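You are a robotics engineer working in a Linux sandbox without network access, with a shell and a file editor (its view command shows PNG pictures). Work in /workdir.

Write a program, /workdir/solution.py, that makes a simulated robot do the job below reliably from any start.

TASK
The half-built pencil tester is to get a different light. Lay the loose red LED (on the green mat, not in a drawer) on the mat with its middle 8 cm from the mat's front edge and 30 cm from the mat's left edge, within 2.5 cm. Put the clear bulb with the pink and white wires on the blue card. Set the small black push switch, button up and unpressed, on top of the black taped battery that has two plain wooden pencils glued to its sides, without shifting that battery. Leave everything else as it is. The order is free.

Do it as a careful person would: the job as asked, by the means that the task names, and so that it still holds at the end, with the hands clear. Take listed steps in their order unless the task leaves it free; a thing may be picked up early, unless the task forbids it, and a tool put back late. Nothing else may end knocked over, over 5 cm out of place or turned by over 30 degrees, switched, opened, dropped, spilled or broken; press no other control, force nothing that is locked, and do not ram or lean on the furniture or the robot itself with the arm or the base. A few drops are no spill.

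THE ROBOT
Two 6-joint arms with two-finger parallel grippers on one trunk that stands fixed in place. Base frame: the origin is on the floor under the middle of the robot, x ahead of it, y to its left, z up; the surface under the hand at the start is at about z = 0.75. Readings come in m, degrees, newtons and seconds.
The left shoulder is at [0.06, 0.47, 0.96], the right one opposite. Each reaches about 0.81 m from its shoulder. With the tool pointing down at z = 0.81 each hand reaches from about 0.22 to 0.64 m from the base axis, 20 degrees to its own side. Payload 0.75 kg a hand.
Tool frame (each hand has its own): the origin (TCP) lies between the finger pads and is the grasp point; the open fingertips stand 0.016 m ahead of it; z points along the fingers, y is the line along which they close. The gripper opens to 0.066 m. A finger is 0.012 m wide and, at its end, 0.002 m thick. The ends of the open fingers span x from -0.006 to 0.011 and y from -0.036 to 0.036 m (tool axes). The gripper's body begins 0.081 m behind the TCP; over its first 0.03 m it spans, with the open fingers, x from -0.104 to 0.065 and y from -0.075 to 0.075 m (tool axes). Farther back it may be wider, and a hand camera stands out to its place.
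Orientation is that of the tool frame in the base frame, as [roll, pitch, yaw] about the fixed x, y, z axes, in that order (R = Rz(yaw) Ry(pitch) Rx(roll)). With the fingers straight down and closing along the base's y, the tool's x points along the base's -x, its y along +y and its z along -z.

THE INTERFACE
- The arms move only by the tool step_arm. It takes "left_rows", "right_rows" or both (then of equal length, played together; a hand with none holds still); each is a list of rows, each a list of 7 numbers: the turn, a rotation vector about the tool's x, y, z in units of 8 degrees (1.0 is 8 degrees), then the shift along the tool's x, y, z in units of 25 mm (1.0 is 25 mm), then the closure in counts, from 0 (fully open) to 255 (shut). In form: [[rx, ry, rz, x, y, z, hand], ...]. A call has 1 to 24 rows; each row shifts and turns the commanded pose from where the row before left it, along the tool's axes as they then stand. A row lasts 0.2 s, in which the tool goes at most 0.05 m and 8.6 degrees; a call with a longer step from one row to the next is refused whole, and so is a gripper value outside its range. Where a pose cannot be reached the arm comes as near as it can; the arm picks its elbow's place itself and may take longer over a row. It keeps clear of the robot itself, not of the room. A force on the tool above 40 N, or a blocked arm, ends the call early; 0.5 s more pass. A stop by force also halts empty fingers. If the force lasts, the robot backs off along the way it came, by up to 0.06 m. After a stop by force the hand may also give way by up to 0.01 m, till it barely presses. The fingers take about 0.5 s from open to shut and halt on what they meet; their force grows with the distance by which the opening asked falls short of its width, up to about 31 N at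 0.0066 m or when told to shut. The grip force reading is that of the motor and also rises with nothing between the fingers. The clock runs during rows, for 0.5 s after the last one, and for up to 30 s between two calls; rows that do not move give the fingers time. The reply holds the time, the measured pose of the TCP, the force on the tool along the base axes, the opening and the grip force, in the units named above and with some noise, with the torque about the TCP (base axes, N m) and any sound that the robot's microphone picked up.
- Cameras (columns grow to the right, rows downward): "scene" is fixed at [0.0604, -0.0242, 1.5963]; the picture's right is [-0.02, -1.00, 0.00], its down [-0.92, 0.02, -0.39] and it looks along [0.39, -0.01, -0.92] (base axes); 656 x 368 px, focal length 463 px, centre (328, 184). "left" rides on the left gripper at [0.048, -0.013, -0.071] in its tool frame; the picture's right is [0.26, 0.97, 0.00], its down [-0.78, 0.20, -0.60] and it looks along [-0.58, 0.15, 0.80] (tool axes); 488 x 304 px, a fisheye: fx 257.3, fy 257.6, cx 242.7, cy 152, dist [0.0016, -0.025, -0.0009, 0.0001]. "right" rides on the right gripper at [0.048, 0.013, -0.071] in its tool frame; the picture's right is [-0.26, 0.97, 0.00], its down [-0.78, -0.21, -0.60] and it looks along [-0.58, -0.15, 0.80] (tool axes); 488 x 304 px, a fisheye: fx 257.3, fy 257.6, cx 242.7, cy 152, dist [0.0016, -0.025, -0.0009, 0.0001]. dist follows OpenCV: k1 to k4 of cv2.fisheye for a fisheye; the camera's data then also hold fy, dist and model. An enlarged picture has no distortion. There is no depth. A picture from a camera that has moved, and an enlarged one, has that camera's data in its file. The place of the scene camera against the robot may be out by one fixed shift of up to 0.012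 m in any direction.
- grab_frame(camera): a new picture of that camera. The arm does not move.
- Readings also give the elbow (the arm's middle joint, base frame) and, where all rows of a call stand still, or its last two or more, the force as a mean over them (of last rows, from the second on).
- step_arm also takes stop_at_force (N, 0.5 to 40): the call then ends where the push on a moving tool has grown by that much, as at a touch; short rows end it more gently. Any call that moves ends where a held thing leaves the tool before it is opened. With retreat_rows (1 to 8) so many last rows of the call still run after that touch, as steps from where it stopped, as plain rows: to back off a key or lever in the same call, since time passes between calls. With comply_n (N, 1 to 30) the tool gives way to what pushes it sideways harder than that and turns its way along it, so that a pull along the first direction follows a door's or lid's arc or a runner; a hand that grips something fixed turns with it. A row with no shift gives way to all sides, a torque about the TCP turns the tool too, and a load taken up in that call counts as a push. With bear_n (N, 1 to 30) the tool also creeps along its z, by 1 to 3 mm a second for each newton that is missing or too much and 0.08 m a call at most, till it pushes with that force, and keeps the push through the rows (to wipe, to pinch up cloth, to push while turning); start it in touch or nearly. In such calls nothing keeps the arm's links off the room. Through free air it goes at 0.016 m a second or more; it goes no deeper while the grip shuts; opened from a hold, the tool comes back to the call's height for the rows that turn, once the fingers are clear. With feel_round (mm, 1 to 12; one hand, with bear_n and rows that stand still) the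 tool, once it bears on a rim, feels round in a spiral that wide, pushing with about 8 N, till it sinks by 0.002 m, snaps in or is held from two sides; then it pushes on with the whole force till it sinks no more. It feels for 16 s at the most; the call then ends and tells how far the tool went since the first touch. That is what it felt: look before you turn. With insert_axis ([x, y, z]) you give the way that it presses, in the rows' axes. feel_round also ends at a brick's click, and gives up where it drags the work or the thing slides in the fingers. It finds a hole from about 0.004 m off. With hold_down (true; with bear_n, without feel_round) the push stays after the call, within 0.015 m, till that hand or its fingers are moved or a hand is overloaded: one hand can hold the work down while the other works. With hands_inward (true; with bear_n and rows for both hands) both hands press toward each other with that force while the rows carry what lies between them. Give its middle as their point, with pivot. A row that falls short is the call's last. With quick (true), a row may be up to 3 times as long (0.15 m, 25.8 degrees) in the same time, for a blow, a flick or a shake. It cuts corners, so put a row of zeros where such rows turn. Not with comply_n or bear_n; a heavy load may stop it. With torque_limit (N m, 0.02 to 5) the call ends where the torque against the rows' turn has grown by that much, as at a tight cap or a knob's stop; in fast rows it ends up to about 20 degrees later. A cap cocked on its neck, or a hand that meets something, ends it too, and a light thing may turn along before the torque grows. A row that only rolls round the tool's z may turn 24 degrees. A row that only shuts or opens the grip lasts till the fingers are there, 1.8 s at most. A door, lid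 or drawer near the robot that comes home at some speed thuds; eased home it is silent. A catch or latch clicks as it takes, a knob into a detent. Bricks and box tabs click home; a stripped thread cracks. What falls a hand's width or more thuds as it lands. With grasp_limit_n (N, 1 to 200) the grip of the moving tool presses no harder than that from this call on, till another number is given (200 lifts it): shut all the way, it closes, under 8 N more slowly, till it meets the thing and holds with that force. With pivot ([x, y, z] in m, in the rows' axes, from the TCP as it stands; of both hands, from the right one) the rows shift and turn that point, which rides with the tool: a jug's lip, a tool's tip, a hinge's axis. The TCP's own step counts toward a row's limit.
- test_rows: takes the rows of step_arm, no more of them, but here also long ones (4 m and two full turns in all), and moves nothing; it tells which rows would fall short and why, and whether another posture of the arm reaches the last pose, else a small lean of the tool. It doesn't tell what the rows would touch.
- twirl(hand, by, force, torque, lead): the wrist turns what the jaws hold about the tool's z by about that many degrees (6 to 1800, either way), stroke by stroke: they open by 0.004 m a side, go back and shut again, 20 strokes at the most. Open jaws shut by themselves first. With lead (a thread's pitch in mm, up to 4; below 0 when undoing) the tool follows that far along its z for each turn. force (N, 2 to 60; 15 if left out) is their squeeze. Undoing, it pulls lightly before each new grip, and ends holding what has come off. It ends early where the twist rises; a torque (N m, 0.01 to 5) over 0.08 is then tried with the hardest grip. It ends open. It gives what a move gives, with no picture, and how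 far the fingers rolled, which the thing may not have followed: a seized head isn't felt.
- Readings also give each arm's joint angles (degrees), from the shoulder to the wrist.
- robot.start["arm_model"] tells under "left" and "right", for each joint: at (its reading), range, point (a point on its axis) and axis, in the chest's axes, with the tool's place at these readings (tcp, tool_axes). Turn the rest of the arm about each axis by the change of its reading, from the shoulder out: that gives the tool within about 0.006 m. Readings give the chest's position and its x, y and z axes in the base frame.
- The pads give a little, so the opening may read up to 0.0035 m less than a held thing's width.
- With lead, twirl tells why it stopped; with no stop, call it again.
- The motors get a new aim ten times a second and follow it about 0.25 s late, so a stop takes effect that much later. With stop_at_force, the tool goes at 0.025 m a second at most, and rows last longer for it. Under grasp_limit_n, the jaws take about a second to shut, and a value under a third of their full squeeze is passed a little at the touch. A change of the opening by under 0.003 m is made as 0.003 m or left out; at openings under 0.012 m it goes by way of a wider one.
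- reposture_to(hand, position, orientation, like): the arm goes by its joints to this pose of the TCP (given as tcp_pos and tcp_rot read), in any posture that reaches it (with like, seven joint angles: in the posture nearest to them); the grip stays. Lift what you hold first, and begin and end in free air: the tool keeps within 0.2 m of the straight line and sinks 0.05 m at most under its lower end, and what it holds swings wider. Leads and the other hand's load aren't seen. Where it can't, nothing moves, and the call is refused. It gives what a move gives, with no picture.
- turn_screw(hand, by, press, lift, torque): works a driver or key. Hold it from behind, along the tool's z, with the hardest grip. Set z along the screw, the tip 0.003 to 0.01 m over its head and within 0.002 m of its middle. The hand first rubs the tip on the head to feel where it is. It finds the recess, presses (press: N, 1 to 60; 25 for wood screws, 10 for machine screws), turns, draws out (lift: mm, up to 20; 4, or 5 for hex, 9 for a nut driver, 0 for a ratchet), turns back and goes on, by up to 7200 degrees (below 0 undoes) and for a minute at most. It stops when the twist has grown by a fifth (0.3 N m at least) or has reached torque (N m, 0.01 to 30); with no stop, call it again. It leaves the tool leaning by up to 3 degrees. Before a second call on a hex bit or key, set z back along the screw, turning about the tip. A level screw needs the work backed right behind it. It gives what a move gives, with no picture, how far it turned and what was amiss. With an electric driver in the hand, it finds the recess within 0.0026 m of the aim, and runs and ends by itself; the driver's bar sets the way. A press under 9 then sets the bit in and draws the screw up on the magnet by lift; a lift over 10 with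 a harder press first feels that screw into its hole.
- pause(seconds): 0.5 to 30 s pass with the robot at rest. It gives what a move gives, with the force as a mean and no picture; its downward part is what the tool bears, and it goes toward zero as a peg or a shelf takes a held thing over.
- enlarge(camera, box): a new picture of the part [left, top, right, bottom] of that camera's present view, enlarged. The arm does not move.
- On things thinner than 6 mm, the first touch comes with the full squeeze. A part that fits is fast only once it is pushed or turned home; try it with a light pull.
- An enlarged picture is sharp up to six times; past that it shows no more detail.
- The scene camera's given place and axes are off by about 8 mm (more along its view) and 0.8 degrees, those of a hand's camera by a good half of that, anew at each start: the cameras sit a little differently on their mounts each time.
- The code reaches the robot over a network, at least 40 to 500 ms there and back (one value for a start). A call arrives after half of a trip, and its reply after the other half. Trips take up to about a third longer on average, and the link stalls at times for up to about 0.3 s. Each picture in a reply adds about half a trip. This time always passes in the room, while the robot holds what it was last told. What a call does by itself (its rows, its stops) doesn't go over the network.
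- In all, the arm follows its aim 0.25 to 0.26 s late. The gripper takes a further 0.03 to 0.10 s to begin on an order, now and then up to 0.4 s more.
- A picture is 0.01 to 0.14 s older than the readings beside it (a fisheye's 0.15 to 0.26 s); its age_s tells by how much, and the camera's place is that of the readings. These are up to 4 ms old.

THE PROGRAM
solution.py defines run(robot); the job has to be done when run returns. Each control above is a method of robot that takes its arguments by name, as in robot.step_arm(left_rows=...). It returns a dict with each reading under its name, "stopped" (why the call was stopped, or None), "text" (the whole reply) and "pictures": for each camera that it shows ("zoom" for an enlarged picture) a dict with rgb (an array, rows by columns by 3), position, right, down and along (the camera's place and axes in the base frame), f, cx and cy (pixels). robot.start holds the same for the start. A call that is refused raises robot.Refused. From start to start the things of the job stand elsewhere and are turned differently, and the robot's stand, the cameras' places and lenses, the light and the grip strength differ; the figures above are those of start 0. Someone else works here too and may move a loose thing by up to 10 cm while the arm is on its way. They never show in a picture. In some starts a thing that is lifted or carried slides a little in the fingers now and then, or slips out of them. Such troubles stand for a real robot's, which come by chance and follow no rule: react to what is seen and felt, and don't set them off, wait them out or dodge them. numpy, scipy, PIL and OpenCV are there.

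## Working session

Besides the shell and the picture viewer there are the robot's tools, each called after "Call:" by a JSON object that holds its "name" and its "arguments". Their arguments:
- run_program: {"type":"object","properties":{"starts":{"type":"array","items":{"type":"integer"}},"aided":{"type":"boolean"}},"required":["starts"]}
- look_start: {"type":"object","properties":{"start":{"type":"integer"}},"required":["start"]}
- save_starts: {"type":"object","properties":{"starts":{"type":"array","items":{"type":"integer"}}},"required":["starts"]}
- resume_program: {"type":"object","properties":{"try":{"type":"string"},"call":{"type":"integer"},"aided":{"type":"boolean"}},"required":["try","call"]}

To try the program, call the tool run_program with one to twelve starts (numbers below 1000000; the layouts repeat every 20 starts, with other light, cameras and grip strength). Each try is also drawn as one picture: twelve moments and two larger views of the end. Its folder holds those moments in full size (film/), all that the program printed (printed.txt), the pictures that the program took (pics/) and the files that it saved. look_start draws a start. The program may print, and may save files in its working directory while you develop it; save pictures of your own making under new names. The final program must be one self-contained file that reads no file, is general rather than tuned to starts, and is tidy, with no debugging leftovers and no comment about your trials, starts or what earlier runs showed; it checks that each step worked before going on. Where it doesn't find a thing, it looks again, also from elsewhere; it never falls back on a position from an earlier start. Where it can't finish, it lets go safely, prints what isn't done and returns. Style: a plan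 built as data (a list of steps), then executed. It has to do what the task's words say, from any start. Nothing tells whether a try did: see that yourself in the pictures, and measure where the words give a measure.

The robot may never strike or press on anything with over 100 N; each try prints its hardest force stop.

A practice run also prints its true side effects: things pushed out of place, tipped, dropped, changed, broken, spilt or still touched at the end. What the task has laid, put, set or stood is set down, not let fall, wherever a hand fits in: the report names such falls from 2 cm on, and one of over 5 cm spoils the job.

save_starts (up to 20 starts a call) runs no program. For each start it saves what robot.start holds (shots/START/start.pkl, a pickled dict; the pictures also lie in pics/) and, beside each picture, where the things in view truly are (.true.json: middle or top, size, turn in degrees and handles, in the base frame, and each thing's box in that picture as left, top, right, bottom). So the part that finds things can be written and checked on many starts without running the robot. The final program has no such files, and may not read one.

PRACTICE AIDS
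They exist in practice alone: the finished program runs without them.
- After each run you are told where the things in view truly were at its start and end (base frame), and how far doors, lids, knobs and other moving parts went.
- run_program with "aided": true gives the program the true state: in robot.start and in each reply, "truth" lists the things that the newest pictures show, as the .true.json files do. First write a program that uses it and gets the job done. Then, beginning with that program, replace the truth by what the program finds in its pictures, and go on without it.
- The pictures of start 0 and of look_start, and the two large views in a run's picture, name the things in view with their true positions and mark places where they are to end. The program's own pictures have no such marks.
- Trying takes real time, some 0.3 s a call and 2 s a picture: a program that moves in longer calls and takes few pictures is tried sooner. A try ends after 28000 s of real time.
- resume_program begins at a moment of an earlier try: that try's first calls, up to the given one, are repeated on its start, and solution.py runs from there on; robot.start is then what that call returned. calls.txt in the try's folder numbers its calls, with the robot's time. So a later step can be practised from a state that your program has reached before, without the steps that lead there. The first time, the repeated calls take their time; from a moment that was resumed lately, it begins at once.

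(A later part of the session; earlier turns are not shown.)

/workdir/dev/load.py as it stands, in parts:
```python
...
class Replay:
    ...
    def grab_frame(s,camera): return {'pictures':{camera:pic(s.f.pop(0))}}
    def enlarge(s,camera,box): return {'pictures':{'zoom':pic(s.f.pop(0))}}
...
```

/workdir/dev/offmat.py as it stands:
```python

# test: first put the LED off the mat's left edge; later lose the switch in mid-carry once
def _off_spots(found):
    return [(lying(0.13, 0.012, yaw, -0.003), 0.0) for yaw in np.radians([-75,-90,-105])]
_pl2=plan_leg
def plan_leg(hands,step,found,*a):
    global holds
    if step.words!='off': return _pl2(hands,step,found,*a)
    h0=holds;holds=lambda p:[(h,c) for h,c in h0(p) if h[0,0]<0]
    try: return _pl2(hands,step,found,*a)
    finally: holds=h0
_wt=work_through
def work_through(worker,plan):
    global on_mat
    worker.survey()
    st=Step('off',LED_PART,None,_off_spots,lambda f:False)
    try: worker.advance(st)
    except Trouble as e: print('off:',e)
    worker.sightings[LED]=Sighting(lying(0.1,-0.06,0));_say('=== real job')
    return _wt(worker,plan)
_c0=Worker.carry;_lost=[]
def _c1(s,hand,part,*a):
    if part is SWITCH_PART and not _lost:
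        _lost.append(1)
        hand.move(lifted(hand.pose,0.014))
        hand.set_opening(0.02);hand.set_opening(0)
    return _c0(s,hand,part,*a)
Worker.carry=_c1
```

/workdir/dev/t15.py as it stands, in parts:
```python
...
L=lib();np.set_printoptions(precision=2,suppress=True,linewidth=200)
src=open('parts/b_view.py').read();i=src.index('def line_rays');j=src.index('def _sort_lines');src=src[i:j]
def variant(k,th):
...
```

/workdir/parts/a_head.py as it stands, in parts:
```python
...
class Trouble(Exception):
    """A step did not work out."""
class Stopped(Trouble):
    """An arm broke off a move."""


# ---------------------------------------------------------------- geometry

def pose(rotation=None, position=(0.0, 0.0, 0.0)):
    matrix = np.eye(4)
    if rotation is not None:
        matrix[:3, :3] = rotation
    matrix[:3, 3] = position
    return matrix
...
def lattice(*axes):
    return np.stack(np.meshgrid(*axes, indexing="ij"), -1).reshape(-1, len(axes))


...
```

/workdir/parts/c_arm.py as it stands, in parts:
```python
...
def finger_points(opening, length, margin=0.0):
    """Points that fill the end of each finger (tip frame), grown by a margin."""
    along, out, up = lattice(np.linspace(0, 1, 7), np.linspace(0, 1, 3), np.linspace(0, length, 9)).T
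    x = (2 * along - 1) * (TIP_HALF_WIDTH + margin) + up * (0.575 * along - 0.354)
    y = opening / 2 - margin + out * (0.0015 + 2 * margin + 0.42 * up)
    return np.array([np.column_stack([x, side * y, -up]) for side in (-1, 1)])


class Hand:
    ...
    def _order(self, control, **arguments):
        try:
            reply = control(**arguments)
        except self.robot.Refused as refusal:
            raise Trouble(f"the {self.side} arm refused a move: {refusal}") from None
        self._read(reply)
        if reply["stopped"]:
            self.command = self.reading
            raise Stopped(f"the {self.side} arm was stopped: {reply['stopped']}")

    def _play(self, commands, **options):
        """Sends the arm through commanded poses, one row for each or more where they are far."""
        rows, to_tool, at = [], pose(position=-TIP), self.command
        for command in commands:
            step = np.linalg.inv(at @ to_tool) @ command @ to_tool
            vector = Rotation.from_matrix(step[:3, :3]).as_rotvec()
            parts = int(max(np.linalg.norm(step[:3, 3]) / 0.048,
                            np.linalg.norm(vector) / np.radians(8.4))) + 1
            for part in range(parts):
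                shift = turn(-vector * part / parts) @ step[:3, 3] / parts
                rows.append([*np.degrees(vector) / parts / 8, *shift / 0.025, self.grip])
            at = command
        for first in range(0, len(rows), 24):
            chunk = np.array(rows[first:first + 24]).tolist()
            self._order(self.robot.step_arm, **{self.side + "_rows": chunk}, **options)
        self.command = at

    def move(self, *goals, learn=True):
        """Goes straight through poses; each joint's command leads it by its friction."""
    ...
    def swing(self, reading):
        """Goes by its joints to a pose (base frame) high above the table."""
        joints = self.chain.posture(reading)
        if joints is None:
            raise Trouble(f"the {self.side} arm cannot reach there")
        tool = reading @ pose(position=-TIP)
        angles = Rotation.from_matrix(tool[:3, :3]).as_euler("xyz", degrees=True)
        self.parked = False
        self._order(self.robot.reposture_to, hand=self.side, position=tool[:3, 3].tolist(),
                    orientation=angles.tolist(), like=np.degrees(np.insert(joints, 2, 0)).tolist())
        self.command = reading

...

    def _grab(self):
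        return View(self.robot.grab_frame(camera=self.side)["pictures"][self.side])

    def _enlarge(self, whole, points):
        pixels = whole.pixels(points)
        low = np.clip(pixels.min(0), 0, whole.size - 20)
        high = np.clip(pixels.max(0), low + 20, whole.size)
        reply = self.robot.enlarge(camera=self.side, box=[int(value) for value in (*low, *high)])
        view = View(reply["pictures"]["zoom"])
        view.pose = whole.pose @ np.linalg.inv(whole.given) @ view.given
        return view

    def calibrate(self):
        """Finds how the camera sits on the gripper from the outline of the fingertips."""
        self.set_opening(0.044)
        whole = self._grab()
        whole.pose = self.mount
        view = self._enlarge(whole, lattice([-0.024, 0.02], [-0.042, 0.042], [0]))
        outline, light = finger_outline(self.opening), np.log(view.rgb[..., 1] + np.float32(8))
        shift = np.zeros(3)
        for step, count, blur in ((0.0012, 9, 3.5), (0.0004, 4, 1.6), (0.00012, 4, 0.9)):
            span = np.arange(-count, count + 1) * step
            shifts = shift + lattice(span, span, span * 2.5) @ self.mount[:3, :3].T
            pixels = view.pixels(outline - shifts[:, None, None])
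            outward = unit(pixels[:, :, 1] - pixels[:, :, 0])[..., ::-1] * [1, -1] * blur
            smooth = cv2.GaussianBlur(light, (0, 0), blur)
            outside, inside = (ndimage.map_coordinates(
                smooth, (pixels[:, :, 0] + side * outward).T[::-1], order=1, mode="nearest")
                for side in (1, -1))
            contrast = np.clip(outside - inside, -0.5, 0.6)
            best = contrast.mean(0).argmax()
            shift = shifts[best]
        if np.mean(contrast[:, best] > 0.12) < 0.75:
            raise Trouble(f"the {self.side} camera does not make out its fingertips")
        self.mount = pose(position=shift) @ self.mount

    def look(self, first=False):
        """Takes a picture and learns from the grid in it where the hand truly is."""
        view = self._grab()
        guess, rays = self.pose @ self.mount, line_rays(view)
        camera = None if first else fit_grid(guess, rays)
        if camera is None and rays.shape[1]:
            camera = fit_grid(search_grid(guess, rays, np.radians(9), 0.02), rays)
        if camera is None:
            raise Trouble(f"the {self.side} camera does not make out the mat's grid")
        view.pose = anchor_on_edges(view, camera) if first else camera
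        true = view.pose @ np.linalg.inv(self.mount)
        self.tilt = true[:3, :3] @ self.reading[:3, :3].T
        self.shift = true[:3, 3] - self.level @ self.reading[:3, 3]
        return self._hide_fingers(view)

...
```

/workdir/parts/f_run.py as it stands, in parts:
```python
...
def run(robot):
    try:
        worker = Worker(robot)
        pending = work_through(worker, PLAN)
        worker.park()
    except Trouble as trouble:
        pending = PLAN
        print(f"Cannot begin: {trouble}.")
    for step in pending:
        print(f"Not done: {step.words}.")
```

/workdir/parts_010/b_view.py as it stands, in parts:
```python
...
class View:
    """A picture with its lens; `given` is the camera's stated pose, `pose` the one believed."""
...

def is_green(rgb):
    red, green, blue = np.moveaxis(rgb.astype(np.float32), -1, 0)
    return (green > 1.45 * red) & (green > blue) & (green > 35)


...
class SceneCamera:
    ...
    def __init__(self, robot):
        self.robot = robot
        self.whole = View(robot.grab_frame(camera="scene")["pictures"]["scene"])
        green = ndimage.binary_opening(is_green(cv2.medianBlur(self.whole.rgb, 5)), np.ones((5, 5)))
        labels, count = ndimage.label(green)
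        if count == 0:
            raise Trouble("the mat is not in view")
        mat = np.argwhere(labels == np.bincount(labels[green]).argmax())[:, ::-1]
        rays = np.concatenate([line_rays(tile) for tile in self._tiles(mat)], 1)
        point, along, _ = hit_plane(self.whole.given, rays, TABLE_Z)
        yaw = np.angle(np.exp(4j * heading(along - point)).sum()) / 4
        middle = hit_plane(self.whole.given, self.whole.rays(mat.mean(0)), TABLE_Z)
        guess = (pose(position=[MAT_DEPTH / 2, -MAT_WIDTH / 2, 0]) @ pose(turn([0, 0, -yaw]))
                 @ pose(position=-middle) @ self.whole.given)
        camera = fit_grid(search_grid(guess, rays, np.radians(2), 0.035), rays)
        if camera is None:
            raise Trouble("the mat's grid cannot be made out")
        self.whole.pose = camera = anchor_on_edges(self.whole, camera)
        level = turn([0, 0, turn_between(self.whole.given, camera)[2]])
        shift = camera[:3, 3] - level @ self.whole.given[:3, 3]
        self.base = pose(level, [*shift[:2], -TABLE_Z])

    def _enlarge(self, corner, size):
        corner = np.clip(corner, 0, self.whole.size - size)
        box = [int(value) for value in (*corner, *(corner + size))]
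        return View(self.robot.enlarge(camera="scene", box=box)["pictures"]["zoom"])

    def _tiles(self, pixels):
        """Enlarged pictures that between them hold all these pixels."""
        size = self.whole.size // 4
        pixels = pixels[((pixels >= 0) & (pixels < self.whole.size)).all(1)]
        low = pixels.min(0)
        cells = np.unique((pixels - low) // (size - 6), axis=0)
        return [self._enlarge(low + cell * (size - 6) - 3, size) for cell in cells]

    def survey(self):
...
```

```bash
cd /workdir; python3 - <<'E'
def sub(p,a,b):
    s=open(p).read();assert s.count(a)==1,(p,a,s.count(a));open(p,'w').write(s.replace(a,b))
sub('parts/a_head.py','''    """An arm broke off a move."""

''','''    """An arm broke off a move."""


def ask(robot, control, **arguments):
    try:
        return getattr(robot, control)(**arguments)
    except robot.Refused as refusal:
        raise Trouble(f"the robot refused {control}: {refusal}") from None

''')
sub('parts/b_view.py','''def is_green(rgb):''','''def photograph(robot, camera):
    return View(ask(robot, "grab_frame", camera=camera)["pictures"][camera])


def enlargement(robot, camera, low, high):
    box = [int(value) for value in (*low, *high)]
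    return View(ask(robot, "enlarge", camera=camera, box=box)["pictures"]["zoom"])


def is_green(rgb):''')
sub('parts/b_view.py','View(robot.grab_frame(camera="scene")["pictures"]["scene"])','photograph(robot, "scene")')
sub('parts/b_view.py','''    def _enlarge(self, corner, size):
        corner = np.clip(corner, 0, self.whole.size - size)
        box = [int(value) for value in (*corner, *(corner + size))]
        return View(self.robot.enlarge(camera="scene", box=box)["pictures"]["zoom"])

''','')
sub('parts/b_view.py','''        return [self._enlarge(low + cell * (size - 6) - 3, size) for cell in cells]
''','''        corners = np.clip(low + cells * (size - 6) - 3, 0, self.whole.size - size)
        return [enlargement(self.robot, "scene", corner, corner + size) for corner in corners]
''')
sub('parts/c_arm.py','''        try:
            reply = control(**arguments)
        except self.robot.Refused as refusal:
            raise Trouble(f"the {self.side} arm refused a move: {refusal}") from None
''','''        reply = ask(self.robot, control, **arguments)
''')
sub('parts/c_arm.py','self._order(self.robot.step_arm, ','self._order("step_arm", ')
sub('parts/c_arm.py','self._order(self.robot.reposture_to, ','self._order("reposture_to", ')
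sub('parts/c_arm.py','''    def _grab(self):
        return View(self.robot.grab_frame(camera=self.side)["pictures"][self.side])

''','')
sub('parts/c_arm.py','''        reply = self.robot.enlarge(camera=self.side, box=[int(value) for value in (*low, *high)])
        view = View(reply["pictures"]["zoom"])
''','''        view = enlargement(self.robot, self.side, low, high)
''')
sub('parts/c_arm.py','whole = self._grab()','whole = photograph(self.robot, self.side)')
sub('parts/c_arm.py','view = self._grab()','view = photograph(self.robot, self.side)')
sub('parts/c_arm.py','''    along, out, up = lattice(np.linspace(0, 1, 7), np.linspace(0, 1, 3), np.linspace(0, length, 9)).T
''','''    along, out, up = lattice(np.arange(7) / 6, np.arange(3) / 2, np.linspace(0, length, 9)).T
''')
sub('parts/f_run.py','Cannot begin:','Cannot go on:')
E
grep -n "_grab\|robot\.\(step\|grab\|enl\|rep\)" parts/*.py dev/debug.py dev/offmat.py; awk 'length>100{print FILENAME": "FNR": "length}' parts/*.py; cat parts/*.py dev/debug.py > solution.py; python3 -c "import solution"
```

```text
(no output)
```

Call:
{"name": "run_program", "arguments": {"starts": [60,61,62,63,64,65,66,67,68,69]}}

```text
start 60: the program ran to its end; ended at 189 s after 177 calls; force stops 0; side effects: none; picture: runs/024_start60/film.png
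truly, at the start (base frame, m): push switch middle [0.513, -0.117, 0.756], turned -63.0 degrees; taped battery middle [0.477, 0.023, 0.762], turned -81.0 degrees; release card middle [0.37, -0.19, 0.753], turned -90.0 degrees; led middle [0.368, 0.18, 0.756], turned -90.0 degrees; craft mat top [0.424, -0.045, 0.753], turned -90.0 degrees; pencil middle [0.423, -0.29, 0.756], turned -2.0 degrees; pencil middle [0.428, -0.32, 0.756], turned 2.0 degrees; brass wool tin middle [0.47, -0.376, 0.766], turned -90.0 degrees; glued pencil middle [0.46, 0.038, 0.762], turned 9.0 degrees; wire middle [0.469, 0.025, 0.772]; glued pencil middle [0.464, 0.003, 0.762], turned 9.0 degrees; wire middle [0.517, 0.109, 0.756]; battery clip middle [0.503, 0.027, 0.762], turned -81.0 degrees; craft mat middle [0.499, -0.045, 0.751], turned -90.0 degrees; finished pencil tester middle [0.491, 0.331, 0.762], turned -15.0 degrees; soldering iron stand middle [0.465, -0.54, 0.773], turned -90.0 degrees
truly, at the end (base frame, m): push switch middle [0.487, 0.02, 0.774], turned -162.0 degrees; taped battery middle [0.477, 0.023, 0.762], turned -81.0 degrees; wired led middle [0.367, -0.173, 0.756], turned 50.0 degrees; release card middle [0.37, -0.19, 0.753], turned -90.0 degrees; led middle [0.354, -0.045, 0.756], turned 165.0 degrees; craft mat top [0.424, -0.045, 0.753], turned -90.0 degrees; soldering iron middle [0.464, -0.556, 0.784], turned -90.0 degrees; soldering iron stand middle [0.465, -0.54, 0.773], turned -90.0 degrees; brass wool tin middle [0.47, -0.376, 0.766], turned -90.0 degrees; pencil middle [0.428, -0.32, 0.756], turned 2.0 degrees; pencil middle [0.423, -0.29, 0.756], turned -2.0 degrees; wire middle [0.358, -0.214, 0.754]; wire middle [0.366, -0.206, 0.755];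 solder reel middle [0.621, -0.658, 0.762], turned -70.0 degrees; glue gun trigger middle [0.654, -0.492, 0.765], slid to -0.0 (shut 0.0, open 0.01); hot glue gun middle [0.652, -0.475, 0.765], turned -128.0 degrees
truly, parts that move: push switch button slides from 0 (shut) to 2 (open) mm: -0 at the start, -0 to -0 on the way, -0 at the end; tester button slides from 0 (shut) to 2 (open) mm: -0 at the start, -0 to -0 on the way, -0 at the end; glue gun trigger slides from 0 (shut) to 10 (open) mm: -0 at the start, -0 to -0 on the way, -0 at the end

start 61: the program ran to its end; ended at 211 s after 193 calls; force stops 0; side effects: none; picture: runs/024_start61/film.png
truly, at the start (base frame, m): push switch middle [0.462, -0.056, 0.756], turned -58.0 degrees; taped battery middle [0.427, 0.073, 0.762], turned -81.0 degrees; release card middle [0.32, -0.14, 0.753], turned -90.0 degrees; led middle [0.322, 0.233, 0.756], turned -90.0 degrees; craft mat top [0.374, 0.005, 0.753], turned -90.0 degrees; wire middle [0.419, 0.075, 0.772]; glued pencil middle [0.41, 0.088, 0.762], turned 9.0 degrees; wire middle [0.467, 0.159, 0.756]; battery clip middle [0.453, 0.077, 0.762], turned -81.0 degrees; push switch button middle [0.462, -0.056, 0.762], slid to -0.0 (shut 0.0, open 0.002); glued pencil middle [0.414, 0.053, 0.762], turned 9.0 degrees; pencil middle [0.373, -0.24, 0.756], turned -2.0 degrees; craft mat middle [0.449, 0.005, 0.751], turned -90.0 degrees; pencil middle [0.378, -0.27, 0.756], turned 2.0 degrees; finished pencil tester middle [0.441, 0.381, 0.762], turned -15.0 degrees; brass wool tin middle [0.42, -0.326, 0.766], turned -90.0 degrees
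truly, at the end (base frame, m): push switch middle [0.436, 0.07, 0.774], turned 18.0 degrees; taped battery middle [0.427, 0.073, 0.762], turned -81.0 degrees; wired led middle [0.311, -0.126, 0.756], turned 70.0 degrees; release card middle [0.32, -0.14, 0.753], turned -90.0 degrees; craft mat top [0.374, 0.005, 0.753], turned -90.0 degrees; soldering iron middle [0.414, -0.506, 0.784], turned -90.0 degrees; beech block middle [0.403, 0.611, 0.754], turned -103.0 degrees; soldering iron stand middle [0.415, -0.49, 0.773], turned -90.0 degrees; acrylic bar middle [0.437, 0.594, 0.752], turned -88.0 degrees; steel bar middle [0.471, 0.618, 0.752], turned -96.0 degrees; glass test dish middle [0.445, 0.72, 0.765], turned -90.0 degrees; tester button middle [0.439, 0.376, 0.777], slid to -0.0 (shut 0.0, open 0.002); copper strip middle [0.505, 0.6, 0.751], turned -81.0 degrees; brass wool tin middle [0.42, -0.326, 0.766], turned -90.0 degrees; finished pencil tester middle [0.441, 0.381, 0.762], turned -15.0 degrees; pencil middle [0.378, -0.27, 0.756], turned 2.0 degrees
truly, parts that move: push switch button slides from 0 (shut) to 2 (open) mm: -0 at the start, -0 to -0 on the way, -0 at the end; tester button slides from 0 (shut) to 2 (open) mm: -0 at the start, -0 to -0 on the way, -0 at the end; glue gun trigger slides from 0 (shut) to 10 (open) mm: -0 at the start, -0 to -0 on the way, -0 at the end

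start 62: the program ran to its end; ended at 279 s after 177 calls; force stops 0; side effects: none; picture: runs/024_start62/film.png
truly, at the start (base frame, m): push switch middle [0.515, -0.122, 0.756], turned 20.0 degrees; taped battery middle [0.477, 0.023, 0.762], turned -81.0 degrees; release card middle [0.37, -0.19, 0.753], turned -90.0 degrees; led middle [0.38, 0.087, 0.756], turned -90.0 degrees; craft mat top [0.424, -0.045, 0.753], turned -90.0 degrees; pencil middle [0.423, -0.29, 0.756], turned -2.0 degrees; pencil middle [0.428, -0.32, 0.756], turned 2.0 degrees; brass wool tin middle [0.47, -0.376, 0.766], turned -90.0 degrees; wire middle [0.469, 0.025, 0.772]; glued pencil middle [0.46, 0.038, 0.762], turned 9.0 degrees; glued pencil middle [0.464, 0.003, 0.762], turned 9.0 degrees; battery clip middle [0.503, 0.027, 0.762], turned -81.0 degrees; wire middle [0.517, 0.109, 0.756]; craft mat middle [0.499, -0.045, 0.751], turned -90.0 degrees; soldering iron stand middle [0.465, -0.54, 0.773], turned -90.0 degrees; silicone drip pad middle [0.655, -0.465, 0.751], turned -90.0 degrees
truly, at the end (base frame, m): push switch middle [0.487, 0.019, 0.774], turned 18.0 degrees; taped battery middle [0.477, 0.023, 0.762], turned -81.0 degrees; wired led middle [0.374, -0.204, 0.756], turned -130.0 degrees; release card middle [0.37, -0.19, 0.753], turned -90.0 degrees; led middle [0.353, -0.046, 0.756], turned 165.0 degrees; craft mat top [0.424, -0.045, 0.753], turned -90.0 degrees; soldering iron middle [0.464, -0.556, 0.784], turned -90.0 degrees; beech block middle [0.453, 0.561, 0.754], turned -103.0 degrees; soldering iron stand middle [0.465, -0.54, 0.773], turned -90.0 degrees; acrylic bar middle [0.487, 0.544, 0.752], turned -88.0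 degrees; brass wool tin middle [0.47, -0.376, 0.766], turned -90.0 degrees; pencil middle [0.428, -0.32, 0.756], turned 2.0 degrees; glass test dish middle [0.495, 0.67, 0.765], turned -90.0 degrees; steel bar middle [0.521, 0.568, 0.752], turned -96.0 degrees; pencil middle [0.423, -0.29, 0.756], turned -2.0 degrees; water beaker middle [0.49, 0.775, 0.796], turned -90.0 degrees
truly, parts that move: push switch button slides from 0 (shut) to 2 (open) mm: -0 at the start, -0 to -0 on the way, -0 at the end
Trying to set the push switch on the battery: the push switch is no longer where it was.

start 63: the program ran to its end; ended at 284 s after 279 calls; force stops 0; side effects: none; picture: runs/024_start63/film.png
truly, at the start (base frame, m): push switch middle [0.534, -0.058, 0.756], turned -109.0 degrees; taped battery middle [0.477, 0.073, 0.762], turned -81.0 degrees; release card middle [0.37, -0.14, 0.753], turned -90.0 degrees; led middle [0.404, 0.222, 0.756], turned -90.0 degrees; craft mat top [0.424, 0.005, 0.753], turned -90.0 degrees; glued pencil middle [0.46, 0.087, 0.762], turned 9.0 degrees; wire middle [0.469, 0.075, 0.772]; wire middle [0.517, 0.159, 0.756]; glued pencil middle [0.464, 0.053, 0.762], turned 9.0 degrees; battery clip middle [0.503, 0.077, 0.762], turned -81.0 degrees; tester button middle [0.489, 0.376, 0.777], slid to -0.0 (shut 0.0, open 0.002); pencil middle [0.423, -0.24, 0.756], turned -2.0 degrees; pencil middle [0.428, -0.27, 0.756], turned 2.0 degrees; finished pencil tester middle [0.491, 0.381, 0.762], turned -15.0 degrees; wire middle [0.501, -0.092, 0.754]; wire middle [0.505, -0.102, 0.755]
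truly, at the end (base frame, m): push switch middle [0.486, 0.07, 0.774], turned 9.0 degrees; taped battery middle [0.477, 0.073, 0.762], turned -81.0 degrees; release card middle [0.37, -0.14, 0.753], turned -90.0 degrees; led middle [0.355, 0.003, 0.756], turned -90.0 degrees; craft mat top [0.424, 0.005, 0.753], turned -90.0 degrees; soldering iron middle [0.464, -0.507, 0.784], turned -90.0 degrees; soldering iron stand middle [0.465, -0.49, 0.773], turned -90.0 degrees; brass wool tin middle [0.47, -0.326, 0.766], turned -90.0 degrees; pencil middle [0.428, -0.27, 0.756], turned 2.0 degrees; pencil middle [0.423, -0.24, 0.756], turned -2.0 degrees; solder reel middle [0.621, -0.609, 0.762], turned -70.0 degrees; glue gun cord middle [0.65, -0.595, 0.757]; glue gun trigger middle [0.654, -0.442, 0.765], slid to -0.0 (shut 0.0, open 0.01)
truly, parts that move: tester button slides from 0 (shut) to 2 (open) mm: -0 at the start, -0 to -0 on the way, -0 at the end; shavings drawer slides from 0 (shut) to 48 (open) mm: -0 at the start, -0 to -0 on the way, -0 at the end; push switch button slides from 0 (shut) to 2 (open) mm: -0 at the start, -0 to -0 on the way, -0 at the end; glue gun trigger slides from 0 (shut) to 10 (open) mm: -0 at the start, -0 to -0 on the way, -0 at the end
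Trying to set the push switch on the battery: the push switch is no longer where it was.

start 64: the program ran to its end; ended at 164 s after 162 calls; force stops 0; side effects: none; picture: runs/024_start64/film.png
truly, at the start (base frame, m): push switch middle [0.464, -0.111, 0.756], turned -108.0 degrees; taped battery middle [0.427, 0.023, 0.762], turned -81.0 degrees; release card middle [0.32, -0.19, 0.753], turned -90.0 degrees; led middle [0.286, 0.158, 0.756], turned -90.0 degrees; craft mat top [0.374, -0.045, 0.753], turned -90.0 degrees; wire middle [0.419, 0.025, 0.772]; pencil middle [0.373, -0.29, 0.756], turned -2.0 degrees; glued pencil middle [0.41, 0.037, 0.762], turned 9.0 degrees; glued pencil middle [0.414, 0.003, 0.762], turned 9.0 degrees; pencil middle [0.378, -0.32, 0.756], turned 2.0 degrees; battery clip middle [0.453, 0.027, 0.762], turned -81.0 degrees; wire middle [0.467, 0.109, 0.756]; brass wool tin middle [0.42, -0.376, 0.766], turned -90.0 degrees; craft mat middle [0.449, -0.045, 0.751], turned -90.0 degrees; finished pencil tester middle [0.441, 0.331, 0.762], turned -15.0 degrees; soldering iron stand middle [0.415, -0.54, 0.773], turned -90.0 degrees
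truly, at the end (base frame, m): push switch middle [0.436, 0.019, 0.774], turned -163.0 degrees; taped battery middle [0.427, 0.023, 0.762], turned -81.0 degrees; wired led middle [0.32, -0.171, 0.756], turned 49.0 degrees; release card middle [0.32, -0.19, 0.753], turned -90.0 degrees; led middle [0.302, -0.044, 0.756], turned -90.0 degrees; craft mat top [0.374, -0.045, 0.753], turned -90.0 degrees; soldering iron middle [0.414, -0.557, 0.784], turned -90.0 degrees; beech block middle [0.403, 0.561, 0.754], turned -103.0 degrees; soldering iron stand middle [0.415, -0.54, 0.773], turned -90.0 degrees; acrylic bar middle [0.437, 0.544, 0.752], turned -88.0 degrees; brass wool tin middle [0.42, -0.376, 0.766], turned -90.0 degrees; glass test dish middle [0.445, 0.67, 0.765], turned -90.0 degrees; steel bar middle [0.471, 0.568, 0.752], turned -96.0 degrees; pencil middle [0.378, -0.32, 0.756], turned 2.0 degrees; copper strip middle [0.505, 0.55, 0.751], turned -81.0 degrees; pencil middle [0.373, -0.29, 0.756], turned -2.0 degrees
truly, parts that move: push switch button slides from 0 (shut) to 2 (open) mm: -0 at the start, -0 to -0 on the way, -0 at the end

start 65: the program ran to its end; ended at 200 s after 183 calls; force stops 0; side effects: none; picture: runs/024_start65/film.png
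truly, at the start (base frame, m): push switch middle [0.51, 0.031, 0.756], turned 64.0 degrees; taped battery middle [0.477, 0.173, 0.762], turned -81.0 degrees; release card middle [0.37, -0.04, 0.753], turned -90.0 degrees; led middle [0.41, 0.36, 0.756], turned -90.0 degrees; craft mat top [0.424, 0.105, 0.753], turned -90.0 degrees; finished pencil tester middle [0.491, 0.481, 0.762], turned -15.0 degrees; wire middle [0.517, 0.259, 0.756]; glued pencil middle [0.46, 0.187, 0.762], turned 9.0 degrees; wire middle [0.469, 0.175, 0.772]; battery meter middle [0.62, 0.485, 0.762], turned -98.0 degrees; battery clip middle [0.503, 0.177, 0.762], turned -81.0 degrees; pencil middle [0.423, -0.14, 0.756], turned -2.0 degrees; glued pencil middle [0.464, 0.153, 0.762], turned 9.0 degrees; pencil middle [0.428, -0.17, 0.756], turned 2.0 degrees; push switch button middle [0.51, 0.031, 0.762], slid to -0.0 (shut 0.0, open 0.002); electric pencil sharpener middle [0.645, 0.6, 0.798], turned -90.0 degrees
truly, at the end (base frame, m): push switch middle [0.488, 0.172, 0.774], turned -161.0 degrees; taped battery middle [0.476, 0.173, 0.762], turned -81.0 degrees; wired led middle [0.365, -0.024, 0.756], turned 48.0 degrees; release card middle [0.37, -0.04, 0.753], turned -90.0 degrees; craft mat top [0.424, 0.105, 0.753], turned -90.0 degrees; soldering iron middle [0.464, -0.407, 0.784], turned -90.0 degrees; finished pencil tester middle [0.491, 0.481, 0.762], turned -15.0 degrees; soldering iron stand middle [0.465, -0.39, 0.773], turned -90.0 degrees; beech block middle [0.453, 0.711, 0.754], turned -103.0 degrees; acrylic bar middle [0.487, 0.694, 0.752], turned -88.0 degrees; steel bar middle [0.521, 0.718, 0.752], turned -96.0 degrees; glass test dish middle [0.495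, 0.82, 0.765], turned -90.0 degrees; brass wool tin middle [0.47, -0.226, 0.766], turned -90.0 degrees; solder reel middle [0.621, -0.509, 0.762], turned -70.0 degrees; battery meter middle [0.62, 0.485, 0.762], turned -98.0 degrees; electric pencil sharpener middle [0.645, 0.6, 0.798], turned -90.0 degrees
truly, parts that move: push switch button slides from 0 (shut) to 2 (open) mm: -0 at the start, -0 to -0 on the way, -0 at the end; shavings drawer slides from 0 (shut) to 48 (open) mm: -0 at the start, -0 to -0 on the way, -0 at the end; tester button slides from 0 (shut) to 2 (open) mm: -0 at the start, -0 to -0 on the way, -0 at the end

start 66: the program ran to its end; ended at 161 s after 165 calls; force stops 0; side effects: none; picture: runs/024_start66/film.png
truly, at the start (base frame, m): push switch middle [0.512, -0.127, 0.756], turned 3.0 degrees; taped battery middle [0.477, 0.023, 0.762], turned -81.0 degrees; release card middle [0.37, -0.19, 0.753], turned -90.0 degrees; led middle [0.342, 0.107, 0.756], turned -90.0 degrees; craft mat top [0.424, -0.045, 0.753], turned -90.0 degrees; glued pencil middle [0.46, 0.038, 0.762], turned 9.0 degrees; wire middle [0.469, 0.025, 0.772]; glued pencil middle [0.464, 0.003, 0.762], turned 9.0 degrees; wire middle [0.517, 0.109, 0.756]; battery clip middle [0.503, 0.027, 0.762], turned -81.0 degrees; craft mat middle [0.499, -0.045, 0.751], turned -90.0 degrees; pencil middle [0.423, -0.29, 0.756], turned -2.0 degrees; finished pencil tester middle [0.491, 0.331, 0.762], turned -15.0 degrees; pencil middle [0.428, -0.32, 0.756], turned 2.0 degrees; brass wool tin middle [0.47, -0.376, 0.766], turned -90.0 degrees; battery meter middle [0.62, 0.335, 0.762], turned -98.0 degrees
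truly, at the end (base frame, m): push switch middle [0.487, 0.022, 0.774], turned 19.0 degrees; taped battery middle [0.477, 0.023, 0.762], turned -81.0 degrees; release card middle [0.37, -0.19, 0.753], turned -90.0 degrees; led middle [0.354, -0.046, 0.756], turned -90.0 degrees; craft mat top [0.424, -0.045, 0.753], turned -90.0 degrees; soldering iron middle [0.464, -0.556, 0.784], turned -90.0 degrees; soldering iron stand middle [0.465, -0.54, 0.773], turned -90.0 degrees; brass wool tin middle [0.47, -0.376, 0.766], turned -90.0 degrees; pencil middle [0.428, -0.32, 0.756], turned 2.0 degrees; pencil middle [0.423, -0.29, 0.756], turned -2.0 degrees; wire middle [0.359, -0.213, 0.754]; finished pencil tester middle [0.491, 0.331, 0.762], turned -15.0 degrees; wire middle [0.367, -0.205, 0.755]; glue gun trigger middle [0.654, -0.492, 0.765], slid to -0.0 (shut 0.0, open 0.01); solder reel middle [0.621, -0.658, 0.762], turned -70.0 degrees; hot glue gun middle [0.652, -0.475, 0.765], turned -128.0 degrees
truly, parts that move: push switch button slides from 0 (shut) to 2 (open) mm: -0 at the start, -0 to -0 on the way, -0 at the end; glue gun trigger slides from 0 (shut) to 10 (open) mm: -0 at the start, -0 to -0 on the way, -0 at the end; tester button slides from 0 (shut) to 2 (open) mm: -0 at the start, -0 to -0 on the way, -0 at the end

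start 67: the program ran to its end; ended at 320 s after 270 calls; force stops 0; side effects: none; picture: runs/024_start67/film.png
truly, at the start (base frame, m): push switch middle [0.511, -0.064, 0.756], turned -149.0 degrees; taped battery middle [0.477, 0.073, 0.762], turned -81.0 degrees; release card middle [0.37, -0.14, 0.753], turned -90.0 degrees; led middle [0.37, 0.268, 0.756], turned -90.0 degrees; craft mat top [0.424, 0.005, 0.753], turned -90.0 degrees; wire middle [0.469, 0.075, 0.772]; glued pencil middle [0.46, 0.088, 0.762], turned 9.0 degrees; pencil middle [0.423, -0.24, 0.756], turned -2.0 degrees; glued pencil middle [0.464, 0.053, 0.762], turned 9.0 degrees; pencil middle [0.428, -0.27, 0.756], turned 2.0 degrees; battery clip middle [0.503, 0.077, 0.762], turned -81.0 degrees; wire middle [0.517, 0.159, 0.756]; craft mat middle [0.499, 0.005, 0.751], turned -90.0 degrees; brass wool tin middle [0.47, -0.326, 0.766], turned -90.0 degrees; finished pencil tester middle [0.491, 0.381, 0.762], turned -15.0 degrees
truly, at the end (base frame, m): push switch middle [0.488, 0.074, 0.774], turned -172.0 degrees; taped battery middle [0.477, 0.073, 0.762], turned -81.0 degrees; release card middle [0.37, -0.14, 0.753], turned -90.0 degrees; craft mat top [0.424, 0.005, 0.753], turned -90.0 degrees; soldering iron middle [0.464, -0.506, 0.784], turned -90.0 degrees; beech block middle [0.453, 0.611, 0.754], turned -103.0 degrees; soldering iron stand middle [0.465, -0.49, 0.773], turned -90.0 degrees; acrylic bar middle [0.487, 0.594, 0.752], turned -88.0 degrees; steel bar middle [0.521, 0.618, 0.752], turned -96.0 degrees; tester button middle [0.489, 0.376, 0.777], slid to -0.0 (shut 0.0, open 0.002); brass wool tin middle [0.47, -0.326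, 0.766], turned -90.0 degrees; glass test dish middle [0.495, 0.72, 0.765], turned -90.0 degrees; finished pencil tester middle [0.491, 0.381, 0.762], turned -15.0 degrees; copper strip middle [0.555, 0.6, 0.751], turned -81.0 degrees; pencil middle [0.428, -0.27, 0.756], turned 2.0 degrees; pencil middle [0.423, -0.24, 0.756], turned -2.0 degrees
truly, parts that move: push switch button slides from 0 (shut) to 2 (open) mm: -0 at the start, -0 to -0 on the way, -0 at the end; glue gun trigger slides from 0 (shut) to 10 (open) mm: -0 at the start, -0 to -0 on the way, -0 at the end; tester button slides from 0 (shut) to 2 (open) mm: -0 at the start, -0 to -0 on the way, -0 at the end
Trying to set the push switch on the battery: the push switch is no longer where it was.

start 68: the program ran to its end; ended at 197 s after 169 calls; force stops 0; side effects: none; picture: runs/024_start68/film.png
truly, at the start (base frame, m): push switch middle [0.534, -0.108, 0.756], turned -109.0 degrees; taped battery middle [0.477, 0.023, 0.762], turned -81.0 degrees; release card middle [0.37, -0.19, 0.753], turned -90.0 degrees; led middle [0.353, 0.176, 0.756], turned -90.0 degrees; craft mat top [0.424, -0.045, 0.753], turned -90.0 degrees; pencil middle [0.423, -0.29, 0.756], turned -2.0 degrees; pencil middle [0.428, -0.32, 0.756], turned 2.0 degrees; wire middle [0.514, -0.147, 0.754]; craft mat middle [0.499, -0.045, 0.751], turned -90.0 degrees; brass wool tin middle [0.47, -0.376, 0.766], turned -90.0 degrees; wire middle [0.469, 0.025, 0.772]; glued pencil middle [0.464, 0.003, 0.762], turned 9.0 degrees; glued pencil middle [0.46, 0.037, 0.762], turned 9.0 degrees; battery clip middle [0.503, 0.027, 0.762], turned -81.0 degrees; wire middle [0.517, 0.109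, 0.756]; finished pencil tester middle [0.491, 0.331, 0.762], turned -15.0 degrees
truly, at the end (base frame, m): push switch middle [0.487, 0.021, 0.774], turned -161.0 degrees; taped battery middle [0.476, 0.025, 0.762], turned -81.0 degrees; release card middle [0.37, -0.19, 0.753], turned -90.0 degrees; led middle [0.354, -0.045, 0.756], turned -75.0 degrees; craft mat top [0.424, -0.045, 0.753], turned -90.0 degrees; soldering iron middle [0.464, -0.557, 0.784], turned -90.0 degrees; soldering iron stand middle [0.465, -0.54, 0.773], turned -90.0 degrees; brass wool tin middle [0.47, -0.376, 0.766], turned -90.0 degrees; pencil middle [0.428, -0.32, 0.756], turned 2.0 degrees; pencil middle [0.423, -0.29, 0.756], turned -2.0 degrees; wire middle [0.373, -0.174, 0.755]; wire middle [0.381, -0.166, 0.754]; glue gun trigger middle [0.654, -0.492, 0.765], slid to -0.0 (shut 0.0, open 0.01); solder reel middle [0.621, -0.659, 0.762], turned -70.0 degrees; hot glue gun middle [0.652, -0.475, 0.765], turned -129.0 degrees; silicone drip pad middle [0.655, -0.465, 0.751], turned -90.0 degrees
truly, parts that move: push switch button slides from 0 (shut) to 2 (open) mm: -0 at the start, -0 to -0 on the way, -0 at the end; glue gun trigger slides from 0 (shut) to 10 (open) mm: -0 at the start, -0 to -0 on the way, -0 at the end; tester button slides from 0 (shut) to 2 (open) mm: -0 at the start, -0 to -0 on the way, -0 at the end

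start 69: the program ran to its end; ended at 242 s after 236 calls; force stops 0; side effects: none; picture: runs/024_start69/film.png
truly, at the start (base frame, m): push switch middle [0.484, -0.058, 0.756], turned -109.0 degrees; taped battery middle [0.427, 0.073, 0.762], turned -81.0 degrees; release card middle [0.32, -0.14, 0.753], turned -90.0 degrees; led middle [0.364, 0.202, 0.756], turned -90.0 degrees; craft mat top [0.374, 0.005, 0.753], turned -90.0 degrees; wire middle [0.419, 0.075, 0.772]; glued pencil middle [0.41, 0.087, 0.762], turned 9.0 degrees; wire middle [0.467, 0.159, 0.756]; battery clip middle [0.453, 0.077, 0.762], turned -81.0 degrees; glued pencil middle [0.414, 0.053, 0.762], turned 9.0 degrees; craft mat middle [0.449, 0.005, 0.751], turned -90.0 degrees; finished pencil tester middle [0.441, 0.381, 0.762], turned -15.0 degrees; soldering iron middle [0.414, -0.507, 0.784], turned -90.0 degrees; pliers middle [0.407, -0.901, 0.758], turned -90.0 degrees; battery meter middle [0.57, 0.385, 0.762], turned -98.0 degrees; soldering iron stand middle [0.415, -0.49, 0.773], turned -90.0 degrees
truly, at the end (base frame, m): push switch middle [0.438, 0.07, 0.774], turned -161.0 degrees; taped battery middle [0.427, 0.073, 0.762], turned -81.0 degrees; wired led middle [0.317, -0.124, 0.756], turned 51.0 degrees; release card middle [0.32, -0.14, 0.753], turned -90.0 degrees; led middle [0.303, 0.006, 0.756], turned -90.0 degrees; craft mat top [0.374, 0.005, 0.753], turned -90.0 degrees; soldering iron middle [0.414, -0.507, 0.784], turned -90.0 degrees; soldering iron stand middle [0.415, -0.49, 0.773], turned -90.0 degrees; finished pencil tester middle [0.441, 0.381, 0.762], turned -15.0 degrees; brass wool tin middle [0.42,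 -0.326, 0.766], turned -90.0 degrees; pencil middle [0.378, -0.27, 0.756], turned 2.0 degrees; electric pencil sharpener middle [0.595, 0.5, 0.798], turned -90.0 degrees; pencil middle [0.373, -0.24, 0.756], turned -2.0 degrees; shavings drawer middle [0.58, 0.5, 0.764], slid to -0.0 (shut 0.0, open 0.048); solder reel middle [0.571, -0.609, 0.762], turned -70.0 degrees; glue gun cord middle [0.6, -0.595, 0.757]
truly, parts that move: shavings drawer slides from 0 (shut) to 48 (open) mm: -0 at the start, -0 to -0 on the way, -0 at the end; push switch button slides from 0 (shut) to 2 (open) mm: -0 at the start, -0 to -0 on the way, -0 at the end
```

```bash
cd /workdir; cat > dev/ends.py <<'E'
import sys,glob,cv2,numpy as np
run=sys.argv[1];ims=[]
for d in sorted(glob.glob(f'runs/{run}_start*'),key=lambda d:int(d.split('start')[1])):
    fs=sorted(glob.glob(d+'/survey*.jpg'),key=lambda f:int(f.split('survey')[1][:-4]))
    im=cv2.imread(fs[-1]);h,w=im.shape[:2]
    im=im[int(h*0.40):int(h*0.92),int(w*0.33):int(w*0.88)].copy()
    cv2.putText(im,d.split('start')[1],(5,30),0,1,(0,255,255),2);ims.append(cv2.resize(im,(492,333),interpolation=cv2.INTER_AREA))
ims+=[ims[0]*0]*(-len(ims)%4)
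cv2.imwrite('v/a.png',np.vstack([np.hstack(ims[i:i+4]) for i in range(0,len(ims),4)]))
E
python3 dev/ends.py 024; for s in 60 61 62 63 64 65 66 67 68 69; do echo == $s; grep -E "PLAN|!!|LAND" runs/024_start$s/log.txt | cut -c1-110; done
```

```text
== 60
PLAN wired bulb right lean -8 skew 0 open 16 spot [24.   0.   0.8] -40 blue card
LAND [ 1.2 -0.2  0.3]
LAND [-0.8 -0.   0. ]
PLAN red LED left lean 8 skew 0 open 16 spot [  66.8 -296.5    0. ] 165 None
LAND [-0.4 -0.4  0.4]
LAND [-0.   0.2  1.1]
PLAN push switch right lean -30 skew 0 open 24 spot [ 9.5 -3.8 18. ] 10 battery
LAND [-2.  -0.5 -1.4]
LAND [-0.8 -1.4 -2.4]
== 61
PLAN wired bulb left lean -30 skew 0 open 16 spot [22.6  8.2  0.8] -20 blue card
LAND [-1.1  0.2 -0. ]
LAND [-0.3 -0.3 -0.4]
PLAN red LED left lean 0 skew 0 open 16 spot [  80.  -313.7    0. ] -90 None
LAND [-0.6 -0.4 -0.1]
LAND [ 0.4 -1.   0.9]
PLAN push switch left lean -30 skew 0 open 24 spot [ 9.5 -3.8 18. ] -170 battery
LAND [-0.5  1.9 -1.3]
LAND [-0.5 -0.1 -1.3]
== 62
PLAN wired bulb right lean -8 skew 0 open 16 spot [-24.    0.    0.8] 140 blue card
LAND [0.1 0.4 0.2]
LAND [0.4 0.3 0.6]
PLAN red LED left lean 8 skew 0 open 16 spot [  66.8 -296.5    0. ] 165 None
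LAND [-0.4 -0.6  0.5]
LAND [-0.7 -0.   0. ]
PLAN push switch right lean -30 skew 0 open 24 spot [ 9.5 -3.8 18. ] 10 battery
!! advance Trouble('the push switch is no longer where it was')
PLAN push switch right lean -30 skew 0 open 24 spot [ 9.5 -3.8 18. ] 10 battery
LAND [1.7 0.  0.8]
LAND [ 0.4 -1.5 -1.7]
== 63
PLAN wired bulb right lean -16 skew 0 open 16 spot [-24.    0.    0.8] 140 blue card
LAND [0.2 0.1 0.7]
LAND [-1.1  0.1 -0.3]
PLAN red LED left lean -8 skew 0 open 16 spot [  80.  -313.7    0. ] -90 None
LAND [-0.3  0.2 -0.3]
LAND [ 0.9 -1.1  0.6]
PLAN push switch right lean -23 skew 0 open 24 spot [ 120. -300.    0.] 75 None
LAND [ 1.3 -1.  -0.4]
LAND [ 0.1 -0.7 -0.3]
PLAN push switch left lean -16 skew 0 open 24 spot [ 9.5 -3.8 18. ] 180 battery
!! advance Trouble('the push switch is no longer where it was')
PLAN push switch right lean -16 skew 0 open 24 spot [ 120. -300.    0.] 75 None
LAND [ 0.7 -0.8  0.9]
LAND [1.6 0.5 1.3]
PLAN push switch left lean 16 skew 0 open 24 spot [ 9.5 -3.8 18. ] 180 battery
LAND [ 0.5 -0.9  0.9]
LAND [0.4 0.3 0.2]
== 64
PLAN wired bulb right lean -16 skew 0 open 16 spot [24.   0.   0.8] -40 blue card
LAND [1.7 0.3 0.7]
LAND [1.4 0.8 0.6]
PLAN red LED left lean -8 skew 0 open 16 spot [  80.  -313.7    0. ] -90 None
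LAND [-0.3  0.2  0.3]
LAND [-1.2  1.1 -1.3]
PLAN push switch right lean -23 skew 0 open 24 spot [ 9.5 -3.8 18. ] 10 battery
LAND [ 0.7 -1.2 -0.6]
LAND [-0.1 -1.3 -0.3]
== 65
PLAN wired bulb left lean -8 skew 0 open 16 spot [24.   0.   0.8] -40 blue card
LAND [ 1.2 -1.   1. ]
LAND [-0.6  0.7  0.8]
PLAN red LED left lean 0 skew 0 open 16 spot [  80.  -313.7    0. ] -90 None
LAND [1.  0.3 0.4]
LAND [-0.5  0.6 -0.5]
PLAN push switch left lean -23 skew 24 open 29 spot [ 9.5 -3.8 18. ] -170 battery
LAND [-0.8  0.  -0.1]
LAND [ 0.1 -0.2 -1.6]
== 66
PLAN wired bulb right lean -23 skew 0 open 16 spot [24.   0.   0.8] -40 blue card
LAND [1.  0.9 1.1]
LAND [ 0.1 -0.   1.1]
PLAN red LED left lean -16 skew 0 open 16 spot [  80.  -313.7    0. ] -90 None
LAND [-0.9  0.7  0.2]
LAND [ 0.1 -0.9  0.9]
PLAN push switch right lean -30 skew 0 open 24 spot [ 9.5 -3.8 18. ] 10 battery
LAND [ 0.3 -0.4  0. ]
LAND [-1.3  0.2  0.8]
== 67
PLAN wired bulb left lean -30 skew 0 open 16 spot [ 140. -360.    0.] 135 None
LAND [ 0.7 -1.4  0.8]
LAND [-1.4  1.9 -1. ]
PLAN wired bulb right lean 0 skew 0 open 16 spot [24.   0.   0.8] -40 blue card
LAND [-0.2 -0.6  0.1]
LAND [-0.8 -2.2 -0.9]
PLAN red LED left lean -8 skew 0 open 16 spot [  80.  -313.7    0. ] -90 None
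LAND [-0.4  0.9  0.4]
LAND [-0.2  0.1 -1.3]
PLAN push switch right lean -16 skew 0 open 24 spot [ 120. -300.    0.] 0 None
!! advance Trouble('the push switch is no longer where it was')
PLAN push switch right lean -16 skew 0 open 24 spot [ 120. -300.    0.] 0 None
LAND [ 0.2 -0.1  1.1]
LAND [ 0.5  0.1 -0.9]
PLAN push switch left lean -16 skew 0 open 24 spot [ 9.5 -3.8 18. ] 0 battery
LAND [-1.2  1.2 -0.9]
LAND [ 0.7  1.4 -0.2]
== 68
PLAN wired bulb right lean 0 skew 0 open 16 spot [-24.    0.    0.8] 140 blue card
LAND [-0.9 -1.2  0.5]
LAND [-0.  -0.9 -0.3]
PLAN red LED left lean -16 skew 0 open 16 spot [  83.5 -313.2    0. ] -75 None
LAND [-1.4  1.2 -0.3]
LAND [ 0.2 -0.  -0.2]
PLAN push switch right lean -30 skew 0 open 24 spot [ 9.5 -3.8 18. ] 10 battery
LAND [ 1.  -1.4  0.8]
LAND [-1.5 -2.2 -3.9]
== 69
PLAN wired bulb left lean -23 skew 0 open 16 spot [ 180. -360.    0.] 120 None
LAND [-0.4 -0.1  0.4]
LAND [-1.   1.2 -0.8]
PLAN wired bulb right lean 0 skew 0 open 16 spot [24.   0.   0.8] -40 blue card
LAND [-1.6  0.4 -0.3]
LAND [-1.  -1.6 -1.1]
PLAN red LED left lean 0 skew 0 open 16 spot [  80.  -313.7    0. ] -90 None
LAND [-1.3  1.2  0.1]
LAND [-0.5  0.5  0.1]
PLAN push switch right lean -16 skew 0 open 24 spot [ 120. -300.    0.] 75 None
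LAND [-0.7 -2.6 -1.9]
LAND [ 0.1  0.2 -1.5]
PLAN push switch left lean 0 skew 0 open 24 spot [ 9.5 -3.8 18. ] 10 battery
LAND [ 0.2  0.5 -0.6]
LAND [ 1.8 -0.3  0.3]
```

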